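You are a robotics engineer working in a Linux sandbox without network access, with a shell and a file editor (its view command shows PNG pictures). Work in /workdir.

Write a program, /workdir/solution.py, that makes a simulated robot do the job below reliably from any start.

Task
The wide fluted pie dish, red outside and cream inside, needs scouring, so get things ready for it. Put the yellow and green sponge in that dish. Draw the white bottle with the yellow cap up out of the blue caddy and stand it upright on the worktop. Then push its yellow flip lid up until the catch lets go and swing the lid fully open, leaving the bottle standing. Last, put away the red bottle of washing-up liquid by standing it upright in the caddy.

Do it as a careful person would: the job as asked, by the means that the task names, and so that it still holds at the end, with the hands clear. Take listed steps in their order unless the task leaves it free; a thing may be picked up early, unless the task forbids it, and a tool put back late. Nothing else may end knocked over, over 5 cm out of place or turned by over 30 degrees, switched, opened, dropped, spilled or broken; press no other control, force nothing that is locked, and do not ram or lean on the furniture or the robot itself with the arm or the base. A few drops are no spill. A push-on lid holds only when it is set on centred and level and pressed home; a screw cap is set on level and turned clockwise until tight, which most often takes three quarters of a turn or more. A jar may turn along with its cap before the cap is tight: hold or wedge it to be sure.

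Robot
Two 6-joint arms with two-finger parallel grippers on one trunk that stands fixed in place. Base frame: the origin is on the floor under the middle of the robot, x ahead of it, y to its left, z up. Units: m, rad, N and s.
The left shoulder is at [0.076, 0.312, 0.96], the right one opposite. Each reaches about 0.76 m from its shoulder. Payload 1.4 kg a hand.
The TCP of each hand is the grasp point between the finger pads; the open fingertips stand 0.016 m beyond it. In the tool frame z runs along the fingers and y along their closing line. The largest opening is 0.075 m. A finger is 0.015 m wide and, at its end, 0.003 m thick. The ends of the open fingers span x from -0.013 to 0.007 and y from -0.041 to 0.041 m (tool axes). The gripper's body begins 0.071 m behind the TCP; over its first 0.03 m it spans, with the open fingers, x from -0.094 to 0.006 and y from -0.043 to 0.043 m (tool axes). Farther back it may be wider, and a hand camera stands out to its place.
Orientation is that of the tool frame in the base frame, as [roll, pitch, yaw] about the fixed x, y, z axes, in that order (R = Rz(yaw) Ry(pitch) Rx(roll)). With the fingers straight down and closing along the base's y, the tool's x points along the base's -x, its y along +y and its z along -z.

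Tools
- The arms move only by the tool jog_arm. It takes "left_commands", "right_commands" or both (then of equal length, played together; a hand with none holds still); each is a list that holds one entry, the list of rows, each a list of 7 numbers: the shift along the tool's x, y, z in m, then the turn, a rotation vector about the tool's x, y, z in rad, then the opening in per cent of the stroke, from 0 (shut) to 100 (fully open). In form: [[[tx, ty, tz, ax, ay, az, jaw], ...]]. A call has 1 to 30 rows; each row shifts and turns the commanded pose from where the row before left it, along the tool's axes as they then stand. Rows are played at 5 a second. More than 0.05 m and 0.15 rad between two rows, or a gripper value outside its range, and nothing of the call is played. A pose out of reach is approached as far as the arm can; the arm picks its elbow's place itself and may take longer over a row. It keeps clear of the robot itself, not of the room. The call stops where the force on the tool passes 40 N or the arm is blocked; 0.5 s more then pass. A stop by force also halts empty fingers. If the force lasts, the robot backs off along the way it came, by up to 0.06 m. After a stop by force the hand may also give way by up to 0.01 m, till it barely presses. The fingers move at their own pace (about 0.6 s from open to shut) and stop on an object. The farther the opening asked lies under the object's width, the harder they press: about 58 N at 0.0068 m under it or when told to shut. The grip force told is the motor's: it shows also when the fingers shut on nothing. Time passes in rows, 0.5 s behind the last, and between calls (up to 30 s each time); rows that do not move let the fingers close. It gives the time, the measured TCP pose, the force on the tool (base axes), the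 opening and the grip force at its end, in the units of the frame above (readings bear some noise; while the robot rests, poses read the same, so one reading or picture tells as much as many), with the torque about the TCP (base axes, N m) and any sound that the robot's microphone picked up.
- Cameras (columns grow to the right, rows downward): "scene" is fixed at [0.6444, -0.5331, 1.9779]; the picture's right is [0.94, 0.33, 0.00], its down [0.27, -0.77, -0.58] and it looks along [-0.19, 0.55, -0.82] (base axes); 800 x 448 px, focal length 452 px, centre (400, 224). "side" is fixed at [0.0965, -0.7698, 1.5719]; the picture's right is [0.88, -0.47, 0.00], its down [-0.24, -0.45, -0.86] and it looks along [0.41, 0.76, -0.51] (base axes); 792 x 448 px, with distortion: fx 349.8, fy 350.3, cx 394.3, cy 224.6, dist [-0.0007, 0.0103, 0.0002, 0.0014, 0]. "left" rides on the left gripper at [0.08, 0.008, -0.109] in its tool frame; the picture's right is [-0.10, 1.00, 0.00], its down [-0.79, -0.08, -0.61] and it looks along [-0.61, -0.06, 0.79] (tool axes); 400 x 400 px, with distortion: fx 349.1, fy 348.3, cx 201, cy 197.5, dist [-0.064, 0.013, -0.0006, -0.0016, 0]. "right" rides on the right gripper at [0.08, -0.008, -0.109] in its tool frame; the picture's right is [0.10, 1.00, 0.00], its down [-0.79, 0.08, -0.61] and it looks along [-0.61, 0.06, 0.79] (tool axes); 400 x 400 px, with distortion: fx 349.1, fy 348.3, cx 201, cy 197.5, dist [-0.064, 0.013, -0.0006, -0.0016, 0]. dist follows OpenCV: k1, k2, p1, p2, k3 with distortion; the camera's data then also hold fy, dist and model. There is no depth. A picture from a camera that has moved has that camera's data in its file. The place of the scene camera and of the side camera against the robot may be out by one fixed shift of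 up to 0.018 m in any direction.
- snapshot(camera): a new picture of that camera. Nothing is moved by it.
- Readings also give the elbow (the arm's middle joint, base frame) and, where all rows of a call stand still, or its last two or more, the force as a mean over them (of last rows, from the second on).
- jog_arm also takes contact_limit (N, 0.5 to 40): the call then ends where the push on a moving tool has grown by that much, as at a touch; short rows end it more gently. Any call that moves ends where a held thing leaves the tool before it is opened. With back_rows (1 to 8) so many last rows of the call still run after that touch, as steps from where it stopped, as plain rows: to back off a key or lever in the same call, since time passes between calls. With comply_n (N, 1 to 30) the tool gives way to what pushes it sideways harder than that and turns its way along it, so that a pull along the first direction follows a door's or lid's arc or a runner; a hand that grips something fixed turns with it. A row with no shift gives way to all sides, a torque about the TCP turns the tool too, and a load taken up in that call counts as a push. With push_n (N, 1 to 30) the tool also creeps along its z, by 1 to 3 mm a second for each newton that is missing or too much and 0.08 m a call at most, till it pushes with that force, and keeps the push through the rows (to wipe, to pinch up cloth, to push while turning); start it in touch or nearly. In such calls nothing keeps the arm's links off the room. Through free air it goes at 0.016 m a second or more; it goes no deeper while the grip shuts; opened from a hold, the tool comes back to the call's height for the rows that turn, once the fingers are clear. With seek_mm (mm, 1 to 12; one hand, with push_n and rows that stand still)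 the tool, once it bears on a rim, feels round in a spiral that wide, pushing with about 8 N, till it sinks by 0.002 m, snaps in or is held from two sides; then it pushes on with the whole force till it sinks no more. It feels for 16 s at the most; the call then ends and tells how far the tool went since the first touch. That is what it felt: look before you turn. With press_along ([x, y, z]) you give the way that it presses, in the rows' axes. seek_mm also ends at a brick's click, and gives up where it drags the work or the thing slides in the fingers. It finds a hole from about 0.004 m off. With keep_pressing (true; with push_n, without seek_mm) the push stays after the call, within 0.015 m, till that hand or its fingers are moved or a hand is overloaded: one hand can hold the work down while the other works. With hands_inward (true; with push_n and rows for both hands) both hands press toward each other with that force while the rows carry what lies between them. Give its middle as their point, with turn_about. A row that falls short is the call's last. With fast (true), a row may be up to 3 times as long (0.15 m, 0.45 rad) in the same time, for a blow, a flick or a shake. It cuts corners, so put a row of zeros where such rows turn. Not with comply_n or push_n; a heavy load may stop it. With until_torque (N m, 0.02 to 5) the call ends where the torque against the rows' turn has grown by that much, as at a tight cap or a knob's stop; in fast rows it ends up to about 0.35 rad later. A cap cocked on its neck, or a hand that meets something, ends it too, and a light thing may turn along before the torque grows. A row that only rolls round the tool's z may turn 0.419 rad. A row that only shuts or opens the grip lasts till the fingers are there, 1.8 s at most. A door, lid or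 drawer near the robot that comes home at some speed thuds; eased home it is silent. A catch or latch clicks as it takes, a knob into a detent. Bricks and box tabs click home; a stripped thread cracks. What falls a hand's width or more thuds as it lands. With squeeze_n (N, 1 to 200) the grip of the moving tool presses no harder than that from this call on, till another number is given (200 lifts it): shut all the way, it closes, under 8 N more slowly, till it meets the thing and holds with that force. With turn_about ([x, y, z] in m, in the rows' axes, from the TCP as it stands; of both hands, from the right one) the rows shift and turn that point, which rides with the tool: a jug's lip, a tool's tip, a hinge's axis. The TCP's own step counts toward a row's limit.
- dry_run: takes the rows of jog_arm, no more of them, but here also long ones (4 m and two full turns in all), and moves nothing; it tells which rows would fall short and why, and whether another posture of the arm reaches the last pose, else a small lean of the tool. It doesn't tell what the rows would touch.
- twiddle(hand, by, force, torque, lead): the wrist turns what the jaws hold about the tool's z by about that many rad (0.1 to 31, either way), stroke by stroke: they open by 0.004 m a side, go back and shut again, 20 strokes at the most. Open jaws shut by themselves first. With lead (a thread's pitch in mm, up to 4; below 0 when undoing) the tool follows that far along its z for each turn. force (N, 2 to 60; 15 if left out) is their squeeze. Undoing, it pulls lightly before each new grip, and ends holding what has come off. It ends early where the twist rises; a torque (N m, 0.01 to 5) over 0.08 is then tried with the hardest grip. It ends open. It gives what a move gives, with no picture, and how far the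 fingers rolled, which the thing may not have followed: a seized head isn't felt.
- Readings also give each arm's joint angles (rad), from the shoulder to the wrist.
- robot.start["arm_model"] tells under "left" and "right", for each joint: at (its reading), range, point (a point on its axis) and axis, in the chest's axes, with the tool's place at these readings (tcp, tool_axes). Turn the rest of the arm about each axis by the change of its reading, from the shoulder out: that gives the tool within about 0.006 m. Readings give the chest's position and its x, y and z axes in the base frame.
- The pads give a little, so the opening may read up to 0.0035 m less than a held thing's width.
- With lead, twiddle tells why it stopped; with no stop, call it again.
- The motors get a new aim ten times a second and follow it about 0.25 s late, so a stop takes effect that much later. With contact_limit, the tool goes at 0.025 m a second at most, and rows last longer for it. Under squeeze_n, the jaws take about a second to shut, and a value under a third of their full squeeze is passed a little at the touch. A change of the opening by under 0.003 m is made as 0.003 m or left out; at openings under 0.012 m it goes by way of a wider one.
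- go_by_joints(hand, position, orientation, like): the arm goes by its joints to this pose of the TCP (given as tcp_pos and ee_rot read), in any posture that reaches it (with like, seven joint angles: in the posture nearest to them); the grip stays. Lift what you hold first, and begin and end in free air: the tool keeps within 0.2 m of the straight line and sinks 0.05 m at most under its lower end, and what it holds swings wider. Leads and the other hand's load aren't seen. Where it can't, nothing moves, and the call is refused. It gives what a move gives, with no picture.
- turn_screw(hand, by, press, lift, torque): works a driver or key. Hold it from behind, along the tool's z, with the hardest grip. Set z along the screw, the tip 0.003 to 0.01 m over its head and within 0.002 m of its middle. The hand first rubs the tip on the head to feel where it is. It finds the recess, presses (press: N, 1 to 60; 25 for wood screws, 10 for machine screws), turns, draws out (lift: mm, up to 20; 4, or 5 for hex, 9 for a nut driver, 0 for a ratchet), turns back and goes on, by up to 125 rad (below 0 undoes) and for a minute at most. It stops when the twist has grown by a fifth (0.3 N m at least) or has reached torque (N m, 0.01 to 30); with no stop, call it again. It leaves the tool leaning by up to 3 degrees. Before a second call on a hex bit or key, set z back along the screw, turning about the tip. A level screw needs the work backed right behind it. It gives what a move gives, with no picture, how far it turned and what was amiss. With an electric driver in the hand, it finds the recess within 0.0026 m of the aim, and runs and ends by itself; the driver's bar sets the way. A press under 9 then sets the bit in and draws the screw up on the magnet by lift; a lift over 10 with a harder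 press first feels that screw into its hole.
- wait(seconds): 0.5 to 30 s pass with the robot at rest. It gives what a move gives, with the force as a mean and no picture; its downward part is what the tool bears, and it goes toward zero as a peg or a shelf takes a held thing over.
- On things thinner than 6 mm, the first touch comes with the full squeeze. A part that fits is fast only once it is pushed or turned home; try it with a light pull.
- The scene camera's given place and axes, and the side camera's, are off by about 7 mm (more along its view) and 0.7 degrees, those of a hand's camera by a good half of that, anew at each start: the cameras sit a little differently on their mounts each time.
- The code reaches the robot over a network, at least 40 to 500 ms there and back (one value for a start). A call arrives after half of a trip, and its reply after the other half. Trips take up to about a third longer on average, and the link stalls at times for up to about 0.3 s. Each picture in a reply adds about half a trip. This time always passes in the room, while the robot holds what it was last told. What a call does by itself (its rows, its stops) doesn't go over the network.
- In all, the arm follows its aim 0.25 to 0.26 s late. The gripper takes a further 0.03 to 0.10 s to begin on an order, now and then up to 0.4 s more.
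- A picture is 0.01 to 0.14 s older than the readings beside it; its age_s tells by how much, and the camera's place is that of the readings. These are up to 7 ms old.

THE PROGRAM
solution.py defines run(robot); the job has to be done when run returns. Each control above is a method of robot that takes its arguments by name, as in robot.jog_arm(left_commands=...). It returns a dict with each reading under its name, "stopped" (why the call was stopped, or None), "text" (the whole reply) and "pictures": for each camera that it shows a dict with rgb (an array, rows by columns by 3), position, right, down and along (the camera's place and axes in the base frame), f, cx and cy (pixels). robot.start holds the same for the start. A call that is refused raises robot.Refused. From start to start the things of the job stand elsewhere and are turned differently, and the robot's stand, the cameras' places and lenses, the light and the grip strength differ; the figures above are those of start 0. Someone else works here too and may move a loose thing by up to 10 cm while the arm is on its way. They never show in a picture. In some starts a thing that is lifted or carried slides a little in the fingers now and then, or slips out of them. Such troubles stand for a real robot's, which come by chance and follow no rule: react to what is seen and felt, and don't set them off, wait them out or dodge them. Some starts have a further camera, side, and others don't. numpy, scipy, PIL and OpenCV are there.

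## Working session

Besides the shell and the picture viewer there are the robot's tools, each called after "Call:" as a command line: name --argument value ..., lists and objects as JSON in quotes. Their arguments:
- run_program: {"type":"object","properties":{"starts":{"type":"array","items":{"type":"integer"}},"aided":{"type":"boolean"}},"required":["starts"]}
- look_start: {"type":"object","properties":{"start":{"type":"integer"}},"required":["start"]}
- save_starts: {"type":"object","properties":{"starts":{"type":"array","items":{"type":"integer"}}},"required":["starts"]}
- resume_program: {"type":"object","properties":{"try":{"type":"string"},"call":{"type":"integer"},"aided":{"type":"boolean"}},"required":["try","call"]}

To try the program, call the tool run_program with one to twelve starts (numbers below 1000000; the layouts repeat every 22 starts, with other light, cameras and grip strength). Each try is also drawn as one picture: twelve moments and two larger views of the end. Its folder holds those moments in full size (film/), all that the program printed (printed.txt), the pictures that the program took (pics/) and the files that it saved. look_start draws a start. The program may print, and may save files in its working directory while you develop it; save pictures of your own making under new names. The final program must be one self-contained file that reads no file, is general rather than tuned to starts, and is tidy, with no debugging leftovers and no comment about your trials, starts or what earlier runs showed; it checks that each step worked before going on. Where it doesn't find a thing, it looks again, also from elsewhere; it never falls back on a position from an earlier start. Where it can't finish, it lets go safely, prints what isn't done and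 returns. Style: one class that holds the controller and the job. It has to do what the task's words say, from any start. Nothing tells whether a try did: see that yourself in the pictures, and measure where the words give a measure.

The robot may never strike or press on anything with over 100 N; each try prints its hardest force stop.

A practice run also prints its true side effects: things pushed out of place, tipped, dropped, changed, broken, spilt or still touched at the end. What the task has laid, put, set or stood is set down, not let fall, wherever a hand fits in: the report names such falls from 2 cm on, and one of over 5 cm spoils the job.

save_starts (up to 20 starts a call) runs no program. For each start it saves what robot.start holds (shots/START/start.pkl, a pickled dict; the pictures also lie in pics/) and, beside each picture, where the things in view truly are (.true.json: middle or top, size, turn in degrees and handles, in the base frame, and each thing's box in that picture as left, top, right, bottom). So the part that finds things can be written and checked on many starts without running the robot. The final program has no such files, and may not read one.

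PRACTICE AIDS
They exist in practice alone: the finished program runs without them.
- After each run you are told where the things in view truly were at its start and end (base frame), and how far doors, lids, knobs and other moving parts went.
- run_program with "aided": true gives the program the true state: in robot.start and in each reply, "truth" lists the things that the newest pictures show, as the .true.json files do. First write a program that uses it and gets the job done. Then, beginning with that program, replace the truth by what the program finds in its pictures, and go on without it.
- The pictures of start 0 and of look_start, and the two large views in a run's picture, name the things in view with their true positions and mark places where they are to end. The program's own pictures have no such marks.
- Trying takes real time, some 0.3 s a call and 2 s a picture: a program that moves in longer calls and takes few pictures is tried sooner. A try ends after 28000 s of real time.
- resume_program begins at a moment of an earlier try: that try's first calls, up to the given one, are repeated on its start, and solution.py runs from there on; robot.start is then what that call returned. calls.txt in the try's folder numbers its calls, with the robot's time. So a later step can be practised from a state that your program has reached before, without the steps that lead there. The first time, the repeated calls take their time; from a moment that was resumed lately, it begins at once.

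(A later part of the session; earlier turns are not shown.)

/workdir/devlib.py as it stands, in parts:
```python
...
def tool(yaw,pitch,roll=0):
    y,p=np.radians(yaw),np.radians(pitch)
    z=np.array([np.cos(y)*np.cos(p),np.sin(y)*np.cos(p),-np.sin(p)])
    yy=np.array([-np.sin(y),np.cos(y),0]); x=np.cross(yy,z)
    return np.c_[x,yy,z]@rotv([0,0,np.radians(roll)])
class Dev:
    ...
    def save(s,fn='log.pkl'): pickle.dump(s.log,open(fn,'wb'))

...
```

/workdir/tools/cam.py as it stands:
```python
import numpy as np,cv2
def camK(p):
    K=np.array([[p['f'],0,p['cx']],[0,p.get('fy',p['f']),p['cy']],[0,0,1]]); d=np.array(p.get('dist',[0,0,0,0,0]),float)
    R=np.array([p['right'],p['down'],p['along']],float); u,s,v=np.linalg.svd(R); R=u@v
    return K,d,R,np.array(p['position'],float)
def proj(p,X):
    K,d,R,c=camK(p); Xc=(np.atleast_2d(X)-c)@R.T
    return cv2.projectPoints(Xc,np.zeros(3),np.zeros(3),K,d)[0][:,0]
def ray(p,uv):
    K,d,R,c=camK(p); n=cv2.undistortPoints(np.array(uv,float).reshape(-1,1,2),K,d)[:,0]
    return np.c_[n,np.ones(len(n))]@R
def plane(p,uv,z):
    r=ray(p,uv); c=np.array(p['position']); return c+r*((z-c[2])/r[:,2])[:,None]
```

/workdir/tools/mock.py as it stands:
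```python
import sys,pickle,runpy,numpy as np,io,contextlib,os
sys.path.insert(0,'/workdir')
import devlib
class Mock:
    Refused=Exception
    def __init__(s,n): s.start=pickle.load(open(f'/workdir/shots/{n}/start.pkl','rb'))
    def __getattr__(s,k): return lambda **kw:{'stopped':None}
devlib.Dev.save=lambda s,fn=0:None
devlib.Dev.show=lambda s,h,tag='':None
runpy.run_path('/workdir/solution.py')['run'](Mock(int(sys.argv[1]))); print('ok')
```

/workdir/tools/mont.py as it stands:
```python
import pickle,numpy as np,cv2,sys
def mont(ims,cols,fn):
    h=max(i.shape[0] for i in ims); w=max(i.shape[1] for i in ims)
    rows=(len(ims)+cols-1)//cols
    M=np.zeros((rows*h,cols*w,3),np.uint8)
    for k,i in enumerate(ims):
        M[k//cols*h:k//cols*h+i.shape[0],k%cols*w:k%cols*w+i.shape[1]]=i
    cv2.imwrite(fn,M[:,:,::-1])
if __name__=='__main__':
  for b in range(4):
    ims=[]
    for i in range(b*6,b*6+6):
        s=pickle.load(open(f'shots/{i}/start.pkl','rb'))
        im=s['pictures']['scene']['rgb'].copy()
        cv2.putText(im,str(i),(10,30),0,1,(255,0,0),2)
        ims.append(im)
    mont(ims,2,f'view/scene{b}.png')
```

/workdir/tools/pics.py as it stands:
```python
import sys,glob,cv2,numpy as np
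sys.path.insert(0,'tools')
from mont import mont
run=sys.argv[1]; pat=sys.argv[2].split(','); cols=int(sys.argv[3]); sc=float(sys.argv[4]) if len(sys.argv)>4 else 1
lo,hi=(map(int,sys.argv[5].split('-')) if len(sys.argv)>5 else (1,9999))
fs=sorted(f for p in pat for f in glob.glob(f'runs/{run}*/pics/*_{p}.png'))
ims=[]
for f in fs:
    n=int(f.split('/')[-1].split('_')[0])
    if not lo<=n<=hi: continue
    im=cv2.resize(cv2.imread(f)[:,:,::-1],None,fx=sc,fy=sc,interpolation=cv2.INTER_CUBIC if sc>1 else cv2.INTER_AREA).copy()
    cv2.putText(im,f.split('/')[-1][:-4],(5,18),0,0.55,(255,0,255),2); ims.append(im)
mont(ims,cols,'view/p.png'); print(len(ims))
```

View /workdir/view/p.png

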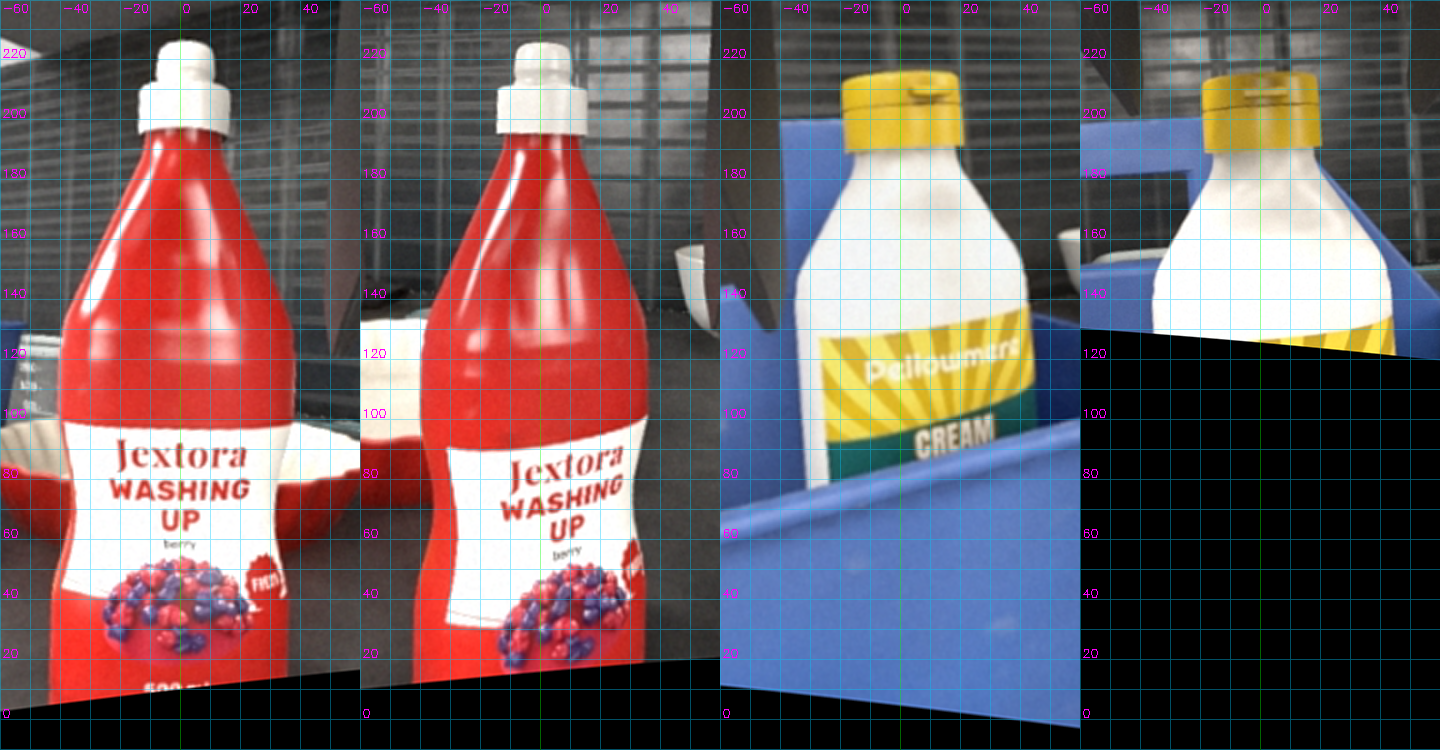

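```bash
cd /workdir; cat > tools/t4.py <<'E'
import sys,pickle,json; sys.path.insert(0,'tools'); sys.path.insert(0,'.')
from cam import *; from mont import mont; from devlib import *
ims=[]
for i in [1,2,3,4,7,9,14,16,19,25]:
    s=pickle.load(open(f'shots/{i}/start.pkl','rb'))
    for h in ('left','right'):
        p=s['pictures'][h]; im=p['rgb'].copy()
        t=np.array(s[h+'_tcp_pos']);R=Rot.from_euler('xyz',s[h+'_ee_rot']).as_matrix()
        for u in proj(p,t+np.array([[0.004,0.039,0.016],[0.004,-0.039,0.016],[0,0,0]])@R.T): cv2.circle(im,(round(u[0]),round(u[1])),2,(255,0,0),-1)
        ims.append(im[90:240,40:360])
        if i<3: print(h,R.T@(p['position']-t),R.T@p['right'],R.T@p['down'],R.T@p['along'])
mont(ims,4,'view/p.png')
E
python3 tools/t4.py
```

```text
left [ 0.0815  0.0069 -0.1091] [-0.0972  0.9952  0.0012] [-0.7868 -0.0761 -0.6127] [-0.6097 -0.0605  0.7904]
right [ 0.0799 -0.0075 -0.1102] [0.0969 0.9953 0.0018] [-0.788   0.0778 -0.6108] [-0.608   0.0577  0.7918]
left [ 0.0795  0.0088 -0.1093] [-0.0976  0.9952  0.0006] [-0.787  -0.0767 -0.612 ] [-0.6091 -0.0602  0.7908]
right [ 0.0802 -0.0077 -0.1103] [ 0.0964  0.9954 -0.001 ] [-0.7874  0.0756 -0.6117] [-0.6088  0.0597  0.7911]
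```

View /workdir/view/p.png

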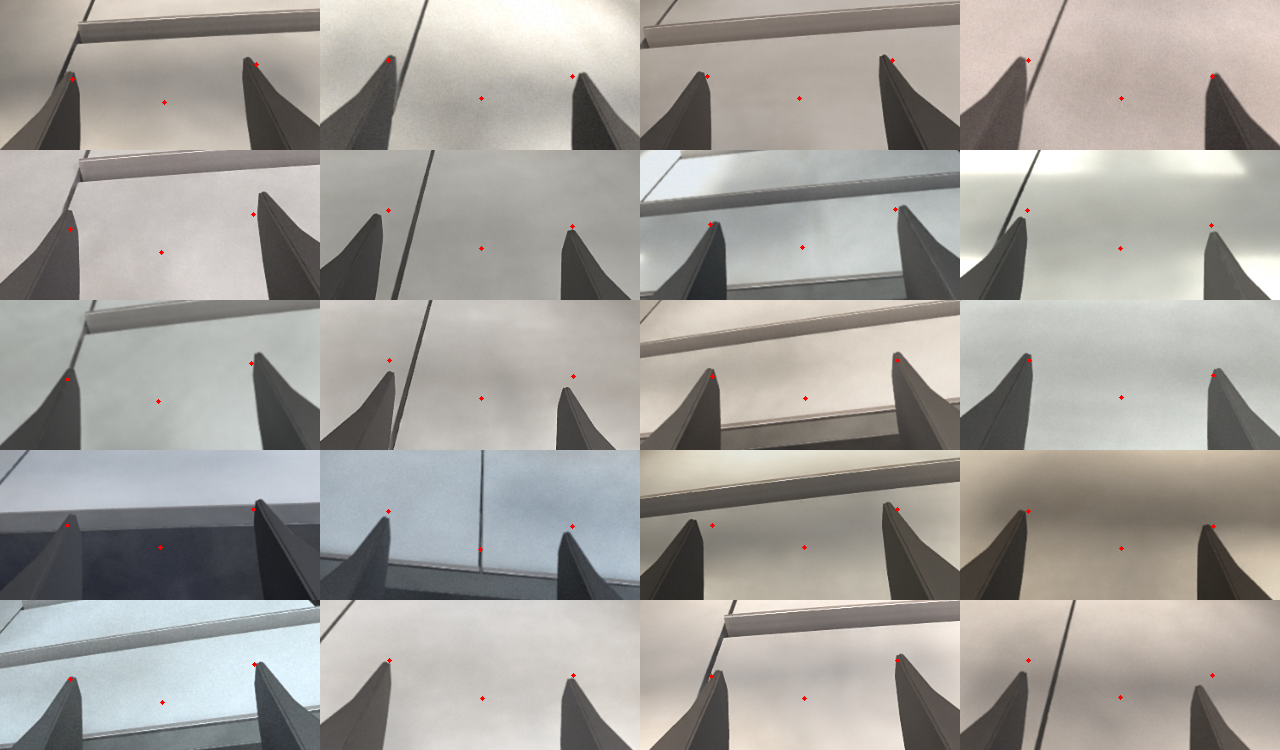

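```bash
cd /workdir
cat > tools/t5.py <<'E'
import sys,pickle,json; sys.path.insert(0,'tools'); sys.path.insert(0,'.')
from cam import *; from mont import mont; from devlib import *
L=pickle.load(open('runs/005_start0/log.pkl','rb'))
last=None
for tag,rep,cmd in L:
    if 'left_tcp_pos' in rep: last=rep
    for h,p in rep['pictures'].items():
        if h in('left','right'):
            t=np.array(last[h+'_tcp_pos']);R=Rot.from_euler('xyz',last[h+'_ee_rot']).as_matrix()
            print(h,R.T@(p['position']-t),R.T@p['right'],R.T@p['along'])
# mean finger edges in nominal picture
from scipy import ndimage as ni
T={}
for h in('left','right'):
    T[h]=[]
    for i in range(40):
        s=pickle.load(open(f'shots/{i}/start.pkl','rb')); g=s['pictures'][h]['rgb'].astype('f4').mean(2); T[h].append(g)
    ref=T[h][0]
    def E(g): 
        g=np.log(cv2.GaussianBlur(g,(0,0),1)+10); return np.dstack([cv2.Sobel(g,5,1,0),cv2.Sobel(g,5,0,1)])
    out=[]
    for x0,x1 in((70,135),(280,345)):
        tm=E(ref)[135:215,x0:x1] if h=='left' or x0>200 else E(T[h][9])[135:215,x0:x1]
        sh=[]
        for g in T[h]:
            r=cv2.matchTemplate(E(g)[105:245,x0-30:x1+30],tm,cv2.TM_CCORR_NORMED); y,x=np.unravel_index(r.argmax(),r.shape); sh.append((x-30,y-30))
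        out.append(np.array(sh)); print(h,np.mean(sh,0),np.std(sh,0))
    print('diff',(out[1]-out[0]).mean(0),(out[1]-out[0]).std(0))
    ims=[]
    for k,sh in enumerate(out):
        m=sh.mean(0)
        A=np.median([ni.shift(g/g[100:140].mean(),(m[1]-s[1],m[0]-s[0]),order=1) for g,s in zip(T[h],sh)],0)
        np.save(f'view/finger_{h}_{k}.npy',A)
E
python3 tools/t5.py
```

```text
right [ 0.0799 -0.0078 -0.11  ] [0.0968 0.9953 0.0001] [-0.6088  0.0592  0.791 ]
left [ 0.0802  0.0067 -0.1093] [-0.0985  0.9952 -0.0003] [-0.6104 -0.0602  0.7899]
right [ 0.0797 -0.008  -0.1094] [0.098  0.9952 0.0002] [-0.6097  0.0598  0.7903]
right [ 0.0791 -0.0081 -0.1096] [ 0.0975  0.9952 -0.0002] [-0.6085  0.0598  0.7914]
right [ 0.0791 -0.008  -0.1094] [0.0976 0.9952 0.0007] [-0.6094  0.0592  0.7907]
left [ 0.0801  0.0068 -0.1093] [-0.0972  0.9952  0.0012] [-0.6099 -0.0604  0.7902]
right [ 0.0792 -0.008  -0.1094] [0.0975 0.9952 0.0003] [-0.6097  0.0595  0.7905]
left [ 0.0789  0.0076 -0.1097] [-0.0963  0.9954 -0.0005] [-0.6091 -0.0586  0.791 ]
left [ 0.0789  0.0081 -0.1096] [-0.0971  0.9952 -0.0006] [-0.6089 -0.059   0.7912]
right [ 0.079  -0.008  -0.1095] [ 0.0974  0.9953 -0.0001] [-0.6084  0.0597  0.7914]
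left [ 0.08    0.0069 -0.1087] [-0.098   0.9952 -0.    ] [-0.6099 -0.06    0.7901]
left [ 0.0796  0.0071 -0.1086] [-0.0977  0.9953  0.0011] [-0.6089 -0.0606  0.7909]
left [ 0.0799  0.0074 -0.1087] [-0.0967  0.9953 -0.0003] [-0.6091 -0.0589  0.7908]
left [ 0.0798  0.0068 -0.1094] [-0.0973  0.9953  0.0009] [-0.6089 -0.0602  0.7908]
left [ 0.0794  0.0076 -0.1086] [-0.0978  0.9953  0.0005] [-0.6085 -0.0601  0.7912]
right [ 0.0796 -0.0073 -0.1094] [0.0972 0.9953 0.0013] [-0.6098  0.0586  0.7903]
right [ 0.0794 -0.0081 -0.1096] [ 0.0988  0.9951 -0.0008] [-0.6096  0.0613  0.7904]
left [-1.175  0.4  ] [6.7301 8.558 ]
left [ 1.775 -0.2  ] [7.0338 8.3433]
diff [ 2.95 -0.6 ] [5.0594 7.3376]
right [-1.95  4.4 ] [6.469  7.1965]
right [-9.725  2.8  ] [6.5192 6.9828]
diff [-7.775 -1.6  ] [5.8502 1.7861]
```

```bash
cd /workdir; cat > tools/t6.py <<'E'
import sys,pickle,json; sys.path.insert(0,'tools'); sys.path.insert(0,'.')
from cam import *; from mont import mont; from devlib import *
s=pickle.load(open('shots/0/start.pkl','rb'))
ims=[]
for h,sg in(('left',1),('right',-1)):
    p=dict(s['pictures'][h]); p['position']=np.array([0.0796,0.0077*sg,-0.1094]); p['right']=np.array([-0.0975*sg,0.9952,0]); p['along']=np.array([-0.6092,-0.0597*sg,0.7908]); p['down']=np.cross(p['along'],p['right'])
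    for k in (0,1):
        A=np.load(f'view/finger_{h}_{k}.npy'); x0=(60,270)[k]; y0=135; sc=5
        im=cv2.resize(np.clip(A[y0:y0+110,x0:x0+80]*200,0,255).astype(np.uint8),None,fx=sc,fy=sc,interpolation=cv2.INTER_CUBIC); im=np.dstack([im]*3)
        e=(-1,1)[k]
        P=np.array([[0.0058,0.0465,-0.014],[0.005,0.0425,0.002],[0.0042,0.0398,0.016],[0.0042,0.0378,0.016],[-0.0065,0.0375,0.016],[-0.02,0.0375,0.001],[-0.03,0.0375,-0.010]])*[1,e,1]
        uv=(proj(p,P)-[x0,y0]+0.5)*sc-0.5
        cv2.polylines(im,[np.round(uv).astype(np.int32)],False,(255,0,0),1)
        for u in uv: cv2.circle(im,(round(u[0]),round(u[1])),3,(0,255,0),1)
        ims.append(im)
mont(ims,4,'view/p.png')
E
python3 tools/t6.py
```

```text
(no output)
```

View /workdir/view/p.png

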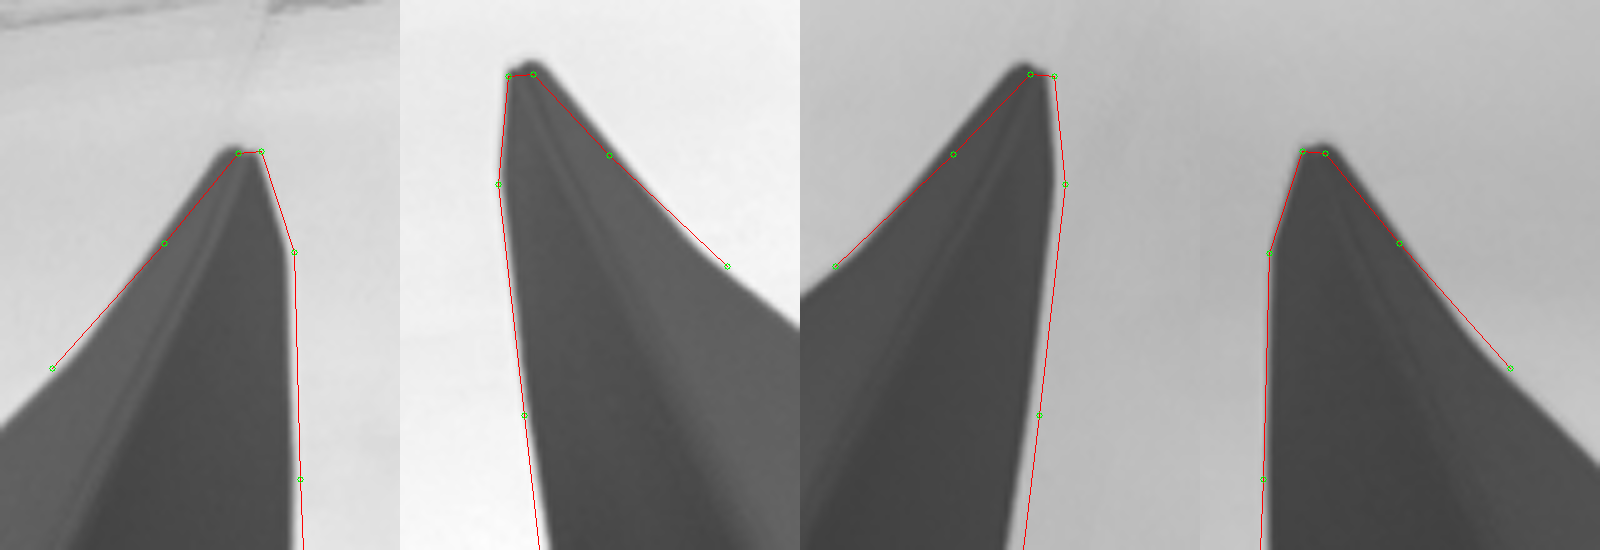

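```bash
cd /workdir; mkdir -p src; cat > src/a_geom.py <<'E'
from types import SimpleNamespace

import cv2
import numpy as np
from scipy.spatial.transform import Rotation

UP = np.array([0.0, 0.0, 1.0])
TOP = 0.923             # height of the worktop
EDGE = 0.36             # x of the worktop's front edge


# ---------------------------------------------------------------- geometry

def unit(v):
    return v / np.linalg.norm(v, axis=-1, keepdims=True)


def turn(vector):
    """Rotation matrix (or a stack of them) of a rotation vector."""
    return Rotation.from_rotvec(vector).as_matrix()


def turn_between(a, b):
    """Rotation vector, in a's own axes, that leads from orientation a to b."""
    return Rotation.from_matrix(a.T @ b).as_rotvec()


def level(heading):
    """Horizontal unit vector with this heading."""
    return np.array([np.cos(heading), np.sin(heading), 0.0])


def wrap(angle, period=2 * np.pi):
    return (angle + period / 2) % period - period / 2


def mesh(*axes):
    """Every combination of the given values, one to a row."""
    return np.stack(np.meshgrid(*axes, indexing='ij'), -1).reshape(-1, len(axes))


def ring(a, b, z, power=2.0, count=32):
    """Points of a level superellipse with half-axes a and b."""
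    t = np.linspace(0, 2 * np.pi, count, endpoint=False)
    c, s = np.cos(t), np.sin(t)
    return np.c_[a * np.sign(c) * abs(c) ** (2 / power), b * np.sign(s) * abs(s) ** (2 / power), np.full(count, z)]


def rounded(a, b, radius, z):
    """Points of a level rectangle with half-sides a and b and rounded corners."""
    points = ring(radius, radius, z, count=24)
    points[:, :2] = points[:, :2] @ turn(UP * np.pi / 24)[:2, :2]
    points[:, :2] += np.sign(points[:, :2]) * [a - radius, b - radius]
    return points


def solid(*rings):
    return np.vstack(rings)


def placed(state, points):
    """Points of a thing in the base frame. A state is [x, y, z, yaw, lean about x, lean about y]."""
    return points @ (turn([state[4], state[5], 0]) @ turn(UP * state[3])).T + state[:3]

E
cat > src/b_shapes.py <<'E'

# ---------------------------------------------------------------- the things, as convex pieces of one colour each

SPONGE = [('sponge', solid(rounded(0.048, 0.0325, 0.004, 0.0), rounded(0.048, 0.0325, 0.004, 0.032)))]
DISH = [('pale', ring(0.124, 0.124, 0.045))]
CADDY = [('blue', solid(rounded(0.165, 0.115, 0.025, 0.0), rounded(0.18, 0.13, 0.035, 0.115))),
         ('blue', mesh([-0.065, 0.065], [-0.004, 0.004], [0.115, 0.21]))]
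YELLOW_CAP = [('yellow', solid(ring(0.0195, 0.0195, 0.191), ring(0.0195, 0.0195, 0.2135), ring(0.018, 0.018, 0.2148)))]
WHITE_SHOULDER = [('pale', solid(ring(0.04, 0.023, 0.135, 2.6), ring(0.039, 0.023, 0.15, 2.6),
                                 ring(0.028, 0.0205, 0.17, 2.3), ring(0.0172, 0.0172, 0.19)))]
RED_BODY = [('red', solid(ring(0.039, 0.025, 0.1, 2.4), ring(0.039, 0.025, 0.128, 2.4), ring(0.0355, 0.0235, 0.14, 2.4),
                          ring(0.0255, 0.019, 0.16, 2.2))),
            ('red', solid(ring(0.0255, 0.019, 0.16, 2.2), ring(0.016, 0.014, 0.18))),
            ('red', solid(ring(0.016, 0.014, 0.18), ring(0.012, 0.012, 0.196))),
            ('red', solid(ring(0.034, 0.023, 0.07, 2.4), ring(0.039, 0.025, 0.1, 2.4))),
            ('red', solid(ring(0.036, 0.022, 0.0, 2.4), ring(0.039, 0.025, 0.006, 2.4), ring(0.039, 0.025, 0.04, 2.4),
                          ring(0.034, 0.023, 0.07, 2.4)))]
WHITE_CAP = [('pale', solid(ring(0.015, 0.015, 0.196), ring(0.015, 0.015, 0.211))),
             ('pale', solid(ring(0.009, 0.009, 0.211), ring(0.009, 0.009, 0.223), ring(0.007, 0.007, 0.225)))]

E
cat > src/c_vision.py <<'E'

# ---------------------------------------------------------------- pictures

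def make_view(picture, position=None, axes=None):
    """A picture with its camera; axes holds the camera's right, down and along as rows."""
    if axes is None:
        position = np.array(picture['position'], float)
        axes = Rotation.from_matrix([picture['right'], picture['down'], picture['along']]).as_matrix()
    rgb = cv2.GaussianBlur(np.asarray(picture['rgb'], np.float32), (0, 0), 0.7)
    return SimpleNamespace(rgb=rgb, position=position, axes=axes, colours={}, clear=np.ones(rgb.shape[:2], np.float32),
                           focal=np.array([picture['f'], picture.get('fy', picture['f'])]),
                           centre=np.array([picture['cx'], picture['cy']]),
                           dist=np.array(picture.get('dist', np.zeros(5)), float))


def project(view, points):
    local = (points - view.position) @ view.axes.T
    xy = np.clip(local[..., :2] / np.maximum(local[..., 2:], 0.005), -2.5, 2.5)
    x, y = xy[..., 0], xy[..., 1]
    r2 = x * x + y * y
    k1, k2, p1, p2, k3 = view.dist
    gain = 1 + r2 * (k1 + r2 * (k2 + r2 * k3))
    bent = np.stack([x * gain + 2 * p1 * x * y + p2 * (r2 + 2 * x * x),
                     y * gain + 2 * p2 * x * y + p1 * (r2 + 2 * y * y)], -1)
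    return bent * view.focal + view.centre


def sample(image, pixels):
    """Image values at fractional pixels; zero outside the picture."""
    flat = pixels.reshape(-1, 2).astype(np.float32)
    count = len(flat)
    flat = np.pad(flat, ((0, 1024 - count % 1024), (0, 0)))
    values = cv2.remap(image, flat.reshape(-1, 1024, 2), None, cv2.INTER_LINEAR, borderValue=0)
    return values.ravel()[:count].reshape(pixels.shape[:-1])


def colour(view, name):
    """How strongly each pixel shows the colour, and whether it counts as that colour."""
    if name not in view.colours:
        r, g, b = np.moveaxis(view.rgb, 2, 0)
        if name == 'sponge':
            (yellow, is_yellow), (green, is_green) = colour(view, 'yellow'), colour(view, 'green')
            strength, member = np.maximum(yellow, 2 * green), is_yellow + is_green > 0
        elif name == 'blue':
            strength = b - r
            member = (strength > 0.33 * b + 6) & (b - g > 0.17 * b + 2)
        elif name == 'red':
            strength = r - np.maximum(g, b)
            member = strength > 0.45 * r + 8
        elif name == 'yellow':
            strength = np.minimum(r, g) - b
            member = (strength > 0.26 * r + 8) & (g > 0.66 * r)
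        elif name == 'green':
            strength = g - (r + b) / 2
            member = (g - r > 0.1 * g + 3) & (g - b > 0.12 * g + 3)
        elif name == 'pale':
            strength = view.rgb.min(2)
            member = (strength > 100) & (strength > 0.6 * view.rgb.max(2))
        else:
            raise ValueError(name)
        view.colours[name] = strength, member.astype(np.float32)
    return view.colours[name]


def outline(view, shape, state, count=90):
    """Points on a shape's silhouette (in its own frame), their outward normals in the picture and their colours."""
    pixels = [project(view, placed(state, points)) for _, points in shape]
    hulls = [cv2.convexHull(p.astype(np.float32), returnPoints=False)[:, 0] for p in pixels]
    sides = [np.roll(p[h], -1, 0) - p[h] for p, h in zip(pixels, hulls)]
    lengths = [np.linalg.norm(s, axis=1) + 1e-9 for s in sides]
    normals = [np.c_[s[:, 1], -s[:, 0]] / n[:, None] for s, n in zip(sides, lengths)]
    spacing = max(1.5, sum(n.sum() for n in lengths) / (count * np.sqrt(len(shape))))
    found = []
    for i, (name, points) in enumerate(shape):
        ends = np.cumsum(lengths[i])
        along = np.arange(0, ends[-1], spacing)
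        side = np.searchsorted(ends, along, 'right')
        part = (1 - (ends[side] - along) / lengths[i][side])[:, None]
        spots = points[hulls[i][side]] * (1 - part) + points[np.roll(hulls[i], -1)[side]] * part
        beyond = project(view, placed(state, spots)) + 1.5 * normals[i][side]
        keep = np.ones(len(spots), bool)
        for j, (other, _) in enumerate(shape):
            if j != i:
                gap = ((beyond[:, None] - pixels[j][hulls[j]]) * normals[j]).sum(2).max(1)
                keep &= gap > (0 if other == name or j > i else -3)
        found.append((spots[keep], normals[i][side][keep], np.full(keep.sum(), name, object)))
    return [np.concatenate(column) for column in zip(*found)]


def search(views, shape, state, shifts, band):
    """Score of the shape moved by each shift: its colour just inside the silhouette and not just outside."""
    total = np.zeros(len(shifts))
    for view in views:
        spots, normals, names = outline(view, shape, state, 44)
        points = placed(state, spots)
        outward = band * normals @ view.axes[:2]
        blur = 0.5 * band * view.focal[0] / np.linalg.norm(points.mean(0) - view.position)
        for name in set(names):
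            mine = names == name
            image = cv2.GaussianBlur(colour(view, name)[1] * view.clear, (0, 0), max(blur, 0.5))
            inside = sample(image, project(view, (points - outward)[mine] + shifts[:, None]))
            outside = sample(image, project(view, (points + outward)[mine] + shifts[:, None]))
            total += (inside - outside).sum(1) / len(points)
    return total / len(views)


def edges(view, name, pixels, normals, reach):
    """How far along each normal the colour ends; NaN where it does not within reach."""
    strength, member = colour(view, name)
    steps = np.arange(-reach - 3, reach + 3.1, 0.5)
    line = pixels[:, None] + steps[:, None] * normals[:, None]
    values, within, clear = sample(strength, line), sample(member, line), sample(view.clear, line)
    fall = np.maximum(values[:, 4:-8] - values[:, 8:-4], 0)
    wanted = (within[:, :-12] + within[:, 2:-10] > 0.8) & (within[:, 12:] < 0.6) & (clear[:, 12:] > 0.9)
    steps = steps[6:-6]
    merit = fall * wanted * np.exp(-0.5 * (steps / reach) ** 2)
    best = merit.argmax(1)
    weight = fall ** 2 * (abs(steps - steps[best][:, None]) < 1.6) + 1e-9
    return np.where(merit.max(1) > 2, (weight * steps).sum(1) / weight.sum(1), np.nan)


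def fit(views, shape, state, prior, spread, reaches=(10, 7, 5, 3, 3, 3)):
    """Pull the shape's silhouette onto the colour's edges. Gives the state and the share of edges found in each view."""
    state, spread = np.array(state, float), np.maximum(spread, 1e-6)
    support = []
    for reach in reaches:
        rows, misses, support = [], [], []
        for view in views:
            spots, normals, names = outline(view, shape, state)
            pixels = project(view, placed(state, spots))
            miss = np.full(len(spots), np.nan)
            for name in set(names):
                mine = names == name
                miss[mine] = edges(view, name, pixels[mine], normals[mine], reach)
            seen = sample(view.clear, pixels) > 0.9
            good = seen & np.isfinite(miss)
            support.append((abs(miss[good]) < 2).sum() / max(seen.sum(), 0.4 * len(seen), 1))
            moved = [project(view, placed(state + step, spots)) for step in 1e-5 * np.eye(6)]
            rows.append(np.stack([((m - pixels) * normals).sum(1) / 1e-5 for m in moved], 1)[good])
            misses.append(miss[good])
        rows, misses, change = np.vstack(rows), np.concatenate(misses), np.zeros(6)
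        for scale in (0.7 * reach, 0.45 * reach, 0.3 * reach):
            weight = 0.25 / (1 + ((misses - rows @ change) / scale) ** 2) ** 2
            change = np.linalg.solve(rows.T @ (rows * weight[:, None]) + np.diag(spread ** -2),
                                     rows.T @ (weight * misses) + (prior - state) / spread ** 2)
        state += change
    return state, np.array(support)

E
cat > tools/build.py <<'E'
import glob,sys
src=''.join(open(f).read() for f in sorted(glob.glob('/workdir/src/*.py')))
open('/workdir/job.py','w').write(src)
if len(sys.argv)>1: open('/workdir/solution.py','w').write(src)
E
python3 tools/build.py
cat > tools/dims.py <<'E'
import sys,pickle,json,time; sys.path.insert(0,'tools'); sys.path.insert(0,'.')
from job import *; from mont import mont
np.set_printoptions(precision=4,suppress=True,linewidth=200)
def load(i):
    s=pickle.load(open(f'shots/{i}/start.pkl','rb')); t=json.load(open(f'shots/{i}/pics/000_scene.true.json'))
    d={x['name']:x for x in t['things']}; T={}
    for k,n in dict(dish='pie dish',caddy='carry caddy',white='cream cleaner',red='washing-up liquid').items():
        x=d[n]; T[k]=np.array([*x['centre'][:2],x['foot_top_z'][0],np.radians(x['yaw']),0,0])
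    c=np.array(d['sponge']['corners']); e=[c[1]-c[0],c[2]-c[1]]; e=max(e,key=lambda v:np.hypot(v[0],v[1]))
    T['sponge']=np.array([*d['sponge']['centre'][:2],0.923,np.arctan2(e[1],e[0]),0,0])
    return s,T
def draw(v,items,sc=1):
    im=cv2.resize(v.rgb.clip(0,255).astype(np.uint8),None,fx=sc,fy=sc,interpolation=cv2.INTER_CUBIC)
    for shape,st in items:
        sp,n,_=outline(v,shape,st)
        for u in (project(v,placed(st,sp))+0.5)*sc-0.5: cv2.circle(im,(round(u[0]),round(u[1])),1,(0,255,0),-1)
    return im
if __name__=='__main__':
  ims=[]
  for i,c in[(6,'scene'),(1,'side'),(19,'scene'),(15,'side')]:
    s,T=load(i); v=make_view(s['pictures'][c]); it=[]
    for k,sh in dict(dish=DISH,caddy=CADDY,white=YELLOW_CAP,red=RED_BODY+WHITE_CAP,sponge=SPONGE).items():
        t=time.time(); st,sup=fit([v],sh,T[k],T[k],np.array([.02,.02,0,.1,0,0])); print(i,k,st-T[k],sup,time.time()-t); it.append((sh,st))
    u=project(v,T['caddy'][:3]*0.5+T['red'][:3]*0.5+[0.05,0,0.05]).astype(int); x=np.clip(u[0]-200,0,390); y=np.clip(u[1]-180,0,448-360)
    ims.append(draw(v,it,2)[2*y:2*y+720,2*x:2*x+800])
  mont(ims,2,'view/p.png')
E
python3 tools/dims.py
```

```text
6 dish [-0.0035 -0.0008  0.      0.0013 -0.     -0.    ] [0.7253] 0.049317121505737305
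6 caddy [-0.0059 -0.0025  0.     -0.0024 -0.     -0.    ] [0.9388] 0.024892091751098633
6 white [-0.0043 -0.0062  0.     -0.0011  0.      0.    ] [0.9322] 0.015712976455688477
6 red [-0.0071 -0.0066  0.     -0.0191  0.      0.    ] [0.874] 0.04752397537231445
6 sponge [-0.0082 -0.0056 -0.     -0.0045  0.      0.    ] [0.8667] 0.02285027503967285
1 dish [ 0.0012 -0.044   0.     -0.0002 -0.     -0.    ] [0.6813] 0.047028541564941406
1 caddy [-0.0037 -0.0259  0.      0.014   0.     -0.    ] [0.625] 0.01770758628845215
1 white [-0.0079 -0.0427  0.     -0.0013  0.     -0.    ] [1.] 0.012857675552368164
1 red [-0.0145 -0.0461  0.      0.0022  0.      0.    ] [0.7922] 0.040268898010253906
1 sponge [-0.0142 -0.0387  0.     -0.0127  0.     -0.    ] [0.557] 0.015475749969482422
19 dish [ 0.0027  0.0152  0.     -0.0018 -0.     -0.    ] [0.3956] 0.04665350914001465
19 caddy [ 0.0003  0.0377  0.      0.0129 -0.      0.    ] [0.5204] 0.01671123504638672
19 white [ 0.0018  0.0429  0.      0.002  -0.     -0.    ] [1.] 0.012298345565795898
19 red [ 0.0008  0.0265  0.      0.0456 -0.      0.    ] [0.8387] 0.04035687446594238
19 sponge [-0.0009  0.0302  0.     -0.0021 -0.      0.    ] [1.] 0.01655888557434082
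15 dish [ 0.0077 -0.001   0.     -0.0055 -0.     -0.    ] [0.6667] 0.04349398612976074
15 caddy [ 0.0185  0.0083  0.     -0.0162  0.      0.    ] [0.4608] 0.016453266143798828
15 white [ 0.0167  0.0075  0.     -0.0009 -0.      0.    ] [0.5897] 0.012557506561279297
15 red [ 0.0103  0.0025 -0.     -0.0021  0.      0.    ] [0.855] 0.042424678802490234
15 sponge [ 0.0152 -0.0001  0.     -0.0338 -0.      0.    ] [0.3111] 0.015703916549682617
```

View /workdir/view/p.png

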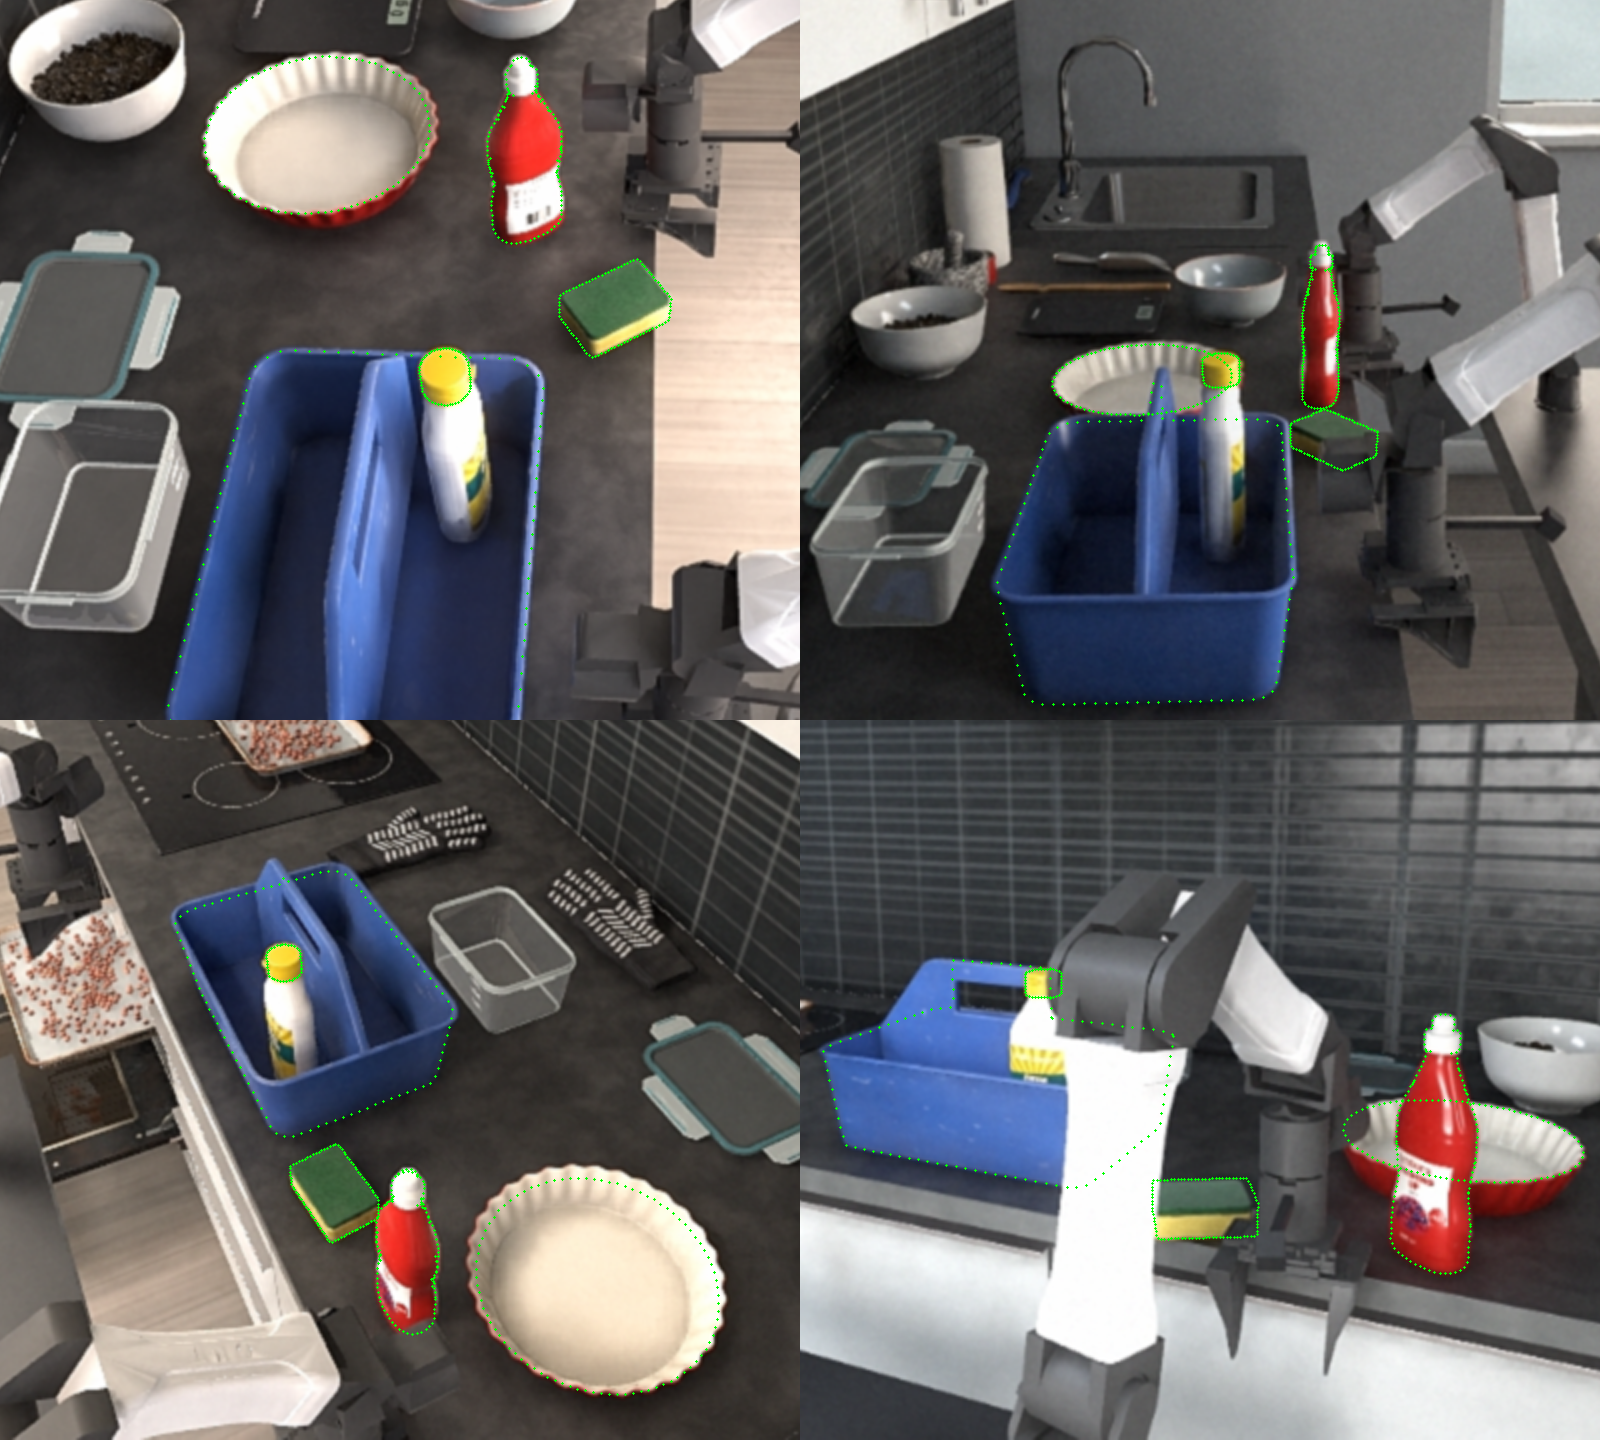

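```bash
cd /workdir; python3 - <<'E'
s=open('src/c_vision.py').read()
s=s.replace("""        else:
            raise ValueError(name)
""","""        else:
            strength = -60 * np.log(g + 10)
            member = g < 0.8 * cv2.dilate(g, np.ones((15, 15), np.uint8))
""")
open('src/c_vision.py','w').write(s)
open('src/b_shapes.py','a').write('''FINGERTIP = np.array([[0.0058, 0.0463, -0.014], [0.0055, 0.0428, 0.002], [0.005, 0.0402, 0.016], [0.0042, 0.0378, 0.016],
                      [-0.0065, 0.0376, 0.016], [-0.02, 0.0376, 0.001]])
FINGER = np.vstack([FINGERTIP, [[0.007, 0.066, -0.056], [0.007, 0.0376, -0.056], [-0.065, 0.0376, -0.04], [-0.065, 0.06, -0.056]]])

''')
E
python3 tools/build.py
cat > tools/he.py <<'E'
from dims import *
def tcp(rep,h): return np.array(rep[h+'_tcp_pos']),Rotation.from_euler('xyz',rep[h+'_ee_rot']).as_matrix()
TIPS=[('dark',FINGERTIP),('dark',FINGERTIP*[1,-1,1])]
def handeye(pic,p,R):
    v=make_view(pic); v.position=R.T@(v.position-p); v.axes=v.axes@R
    g=np.arange(-0.009,0.0091,0.0015); sh=mesh(g,g,g)@v.axes; z=np.zeros(6)
    sc=search([v],TIPS,z,sh,0.0015); st=np.r_[sh[sc.argmax()],0,0,0]
    st,sup=fit([v],TIPS,st,z,np.array([.006]*3+[.008]*3))
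    Q=turn([st[4],st[5],0])@turn(UP*st[3])
    return Q.T@(v.position-st[:3]),v.axes@Q,st,sup,v
def handview(pic,p,R,mount,gap):
    v=make_view(pic,p+R@mount[0],mount[1]@R.T)
    for s in(1,-1):
        P=(FINGER+[0,gap/2-0.0376,0])*[1,s,1]
        cv2.fillConvexPoly(v.clear,cv2.convexHull(np.round(project(v,p+P@R.T)).astype(np.int32)),0)
    P=mesh([-0.1,0.007],[-0.07,0.07],[-0.056,-0.06]); cv2.fillConvexPoly(v.clear,cv2.convexHull(np.round(project(v,p+P@R.T)).astype(np.int32)),0)
    v.clear=cv2.erode(v.clear,np.ones((5,5),np.uint8))
    return v
def locate(v,shape,guess,rad=0.04,band=0.005,spread=(.03,.03,.03,.1,.06,.06)):
    g=np.arange(-rad,rad+1e-6,0.004); d=unit(placed(guess,shape[0][1]).mean(0)-v.position); a=unit(np.cross(d,v.axes[0])); B=np.array([a,np.cross(d,a),d])
    sh=mesh(g,g,[-0.02,0,0.02])@B; sc=search([v],shape,guess,sh,band)
    c=np.vstack([p for _,p in shape]).mean(0)*[0,0,1]; sp=[(n,p-c) for n,p in shape]; g0=np.r_[placed(guess,c),guess[3:]]
    st=g0+np.r_[sh[sc.argmax()],0,0,0]
    st,sup=fit([v],sp,st,g0,np.array(spread)); st[:3]=placed(st,-c); return st,sup[0]
if __name__=='__main__':
  for i in range(0,20):
    s,T=load(i); o=[]
    for h in('left','right'):
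        r=handeye(s['pictures'][h],*tcp(s,h)); o.append(f"{np.round(r[2][:3]*1e3,1)} {np.round(np.degrees(r[2][3:]),1)} {r[3]}")
    print(i,*o)
  L=pickle.load(open('runs/005_start0/log.pkl','rb')); s,T=load(0); ims=[]
  M={h:handeye(s['pictures'][h],*tcp(s,h))[:2] for h in('left','right')}
  for k,(tag,rep,cmd) in enumerate(L):
    if 'left_tcp_pos' in rep: last=rep
    for h,p in rep['pictures'].items():
        if h in('left','right') and k>24:
            v=handview(p,*tcp(last,h),M[h],last[h+'_finger_gap']); n,sh=('white',YELLOW_CAP+WHITE_SHOULDER) if h=='left' else('red',RED_BODY[:3]+WHITE_CAP)
            st,sup=locate(v,sh,T[n]); print(k,h,np.round((placed(st,UP*0.2)-placed(T[n],UP*0.2))*1e3,1),np.round(np.degrees(st[3:]-T[n][3:]),1),sup)
            v.rgb[...,0]+=40*(1-v.clear); ims.append(draw(v,[(sh,st)]))
  mont(ims,4,'view/p.png')
E
python3 tools/he.py
```

```text
0 [-0.6 -1.5  0.5] [-0.1  0.1  0.1] [0.6328] [ 1.5  3.6 -2.4] [-0.1  0.1  0.1] [0.6822]
1 [-2.1 -2.8  6.7] [-0.  -0.   0.1] [0.625] [ 2.7  2.4 -3.9] [-0.  -0.   0.1] [0.6406]
2 [-0.5 -3.2  1.9] [-0.   0.1  0.1] [0.7031] [ 3.2 -1.1 -6.5] [ 0.  -0.   0.1] [0.6562]
3 [ 9.2  2.5 -2.7] [-0.1  0.1  0.1] [0.6719] [ 0.9 -2.7 -7.6] [-0.   0.1  0.1] [0.7266]
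4 [-0.2  3.  -0.8] [-0.   0.   0.1] [0.6484] [-0.4 -0.7 -7.5] [ 0.  -0.   0.1] [0.6797]
5 [ 4.4 -1.  -5.8] [ 0.1 -0.   0.1] [0.7188] [ 0.7 -1.   2.8] [ 0.1 -0.1  0.1] [0.6406]
6 [-7.1  0.1 -4.6] [-0.  -0.   0.1] [0.7188] [ 2.  -2.8 -6.3] [0.  0.  0.1] [0.7031]
7 [ 3.5  2.5 -1. ] [ 0.  -0.   0.1] [0.6899] [-9.2 -0.5  2.9] [ 0.  -0.1  0.1] [0.6822]
8 [-1.6 -4.3  0.8] [-0.   0.   0.1] [0.6899] [ 4.4 -3.1 -8. ] [ 0.1 -0.1  0.1] [0.6875]
9 [ 2.  -0.4  0.2] [ 0.  -0.   0.1] [0.6589] [ 3.2  0.4 -3.1] [-0.1  0.1  0.1] [0.7031]
10 [-7.8 -1.8  3. ] [-0.   0.   0.1] [0.6953] [-0.8 -2.6 -0.5] [ 0.  -0.   0.1] [0.6641]
11 [-1.2 -3.2  2.6] [ 0.  -0.1  0.1] [0.6875] [-4.2  3.2  5.4] [0.  0.  0.1] [0.6953]
12 [1.1 2.2 0.8] [-0.   0.   0.1] [0.6719] [ 1.6  2.3 -6.3] [-0.1  0.1  0.1] [0.6953]
13 [ 9.   2.6 -6.4] [-0.   0.1  0.1] [0.6899] [ 8.4 -2.4 -5.8] [ 0.2 -0.2  0.1] [0.6406]
14 [-6.6  2.9 -5.4] [-0. -0.  0.] [0.2578] [-4.7 -1.3 -0.6] [ 0.  -0.   0.1] [0.625]
15 [ 1.1 -0.3 -1.2] [-0.   0.   0.1] [0.7031] [ 3.5  0.1 -4.3] [-0.   0.1  0.1] [0.6899]
16 [ 4.8 -5.5 -5.1] [0.  0.  0.1] [0.6875] [-1.4 -2.5 -0.8] [-0.   0.1  0.1] [0.6953]
17 [ 2.9  2.1 -0.5] [-0.   0.   0.1] [0.6977] [0.9 0.3 0.9] [-0.   0.1  0.1] [0.6875]
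18 [ 0.1 -0.5  0.3] [-0.   0.   0.1] [0.6875] [ 3.6  2.4 -2.6] [-0.   0.   0.1] [0.6953]
19 [ 0.7  1.5 -2.1] [ 0.  -0.1  0.1] [0.6434] [-2.  -1.3 -1.7] [ 0.1 -0.1  0.1] [0.7031]
26 left [ 2.6  2.3 -8.8] [ 1.  -3.6  1.7] 0.8
28 left [ 2.2  0.9 -7.3] [ 2.8 -2.8  2.9] 0.7526881720430108
30 left [ 5.9  0.8 -7.7] [ 1.4 -3.6  2.7] 0.7411764705882353
32 left [ 4.6  3.  -7. ] [ 1.3 -3.2  0.7] 0.8666666666666667
35 left [ 0.7 -1.5 -6.6] [6.8 0.9 7.2] 0.7529411764705882
59 right [ 1.9 -0.2 -4.6] [-0.3  1.3 -0.2] 0.8426966292134831
61 right [ 6.7 -0.5 -3.9] [-1.   0.9  1.4] 0.9396551724137931
```

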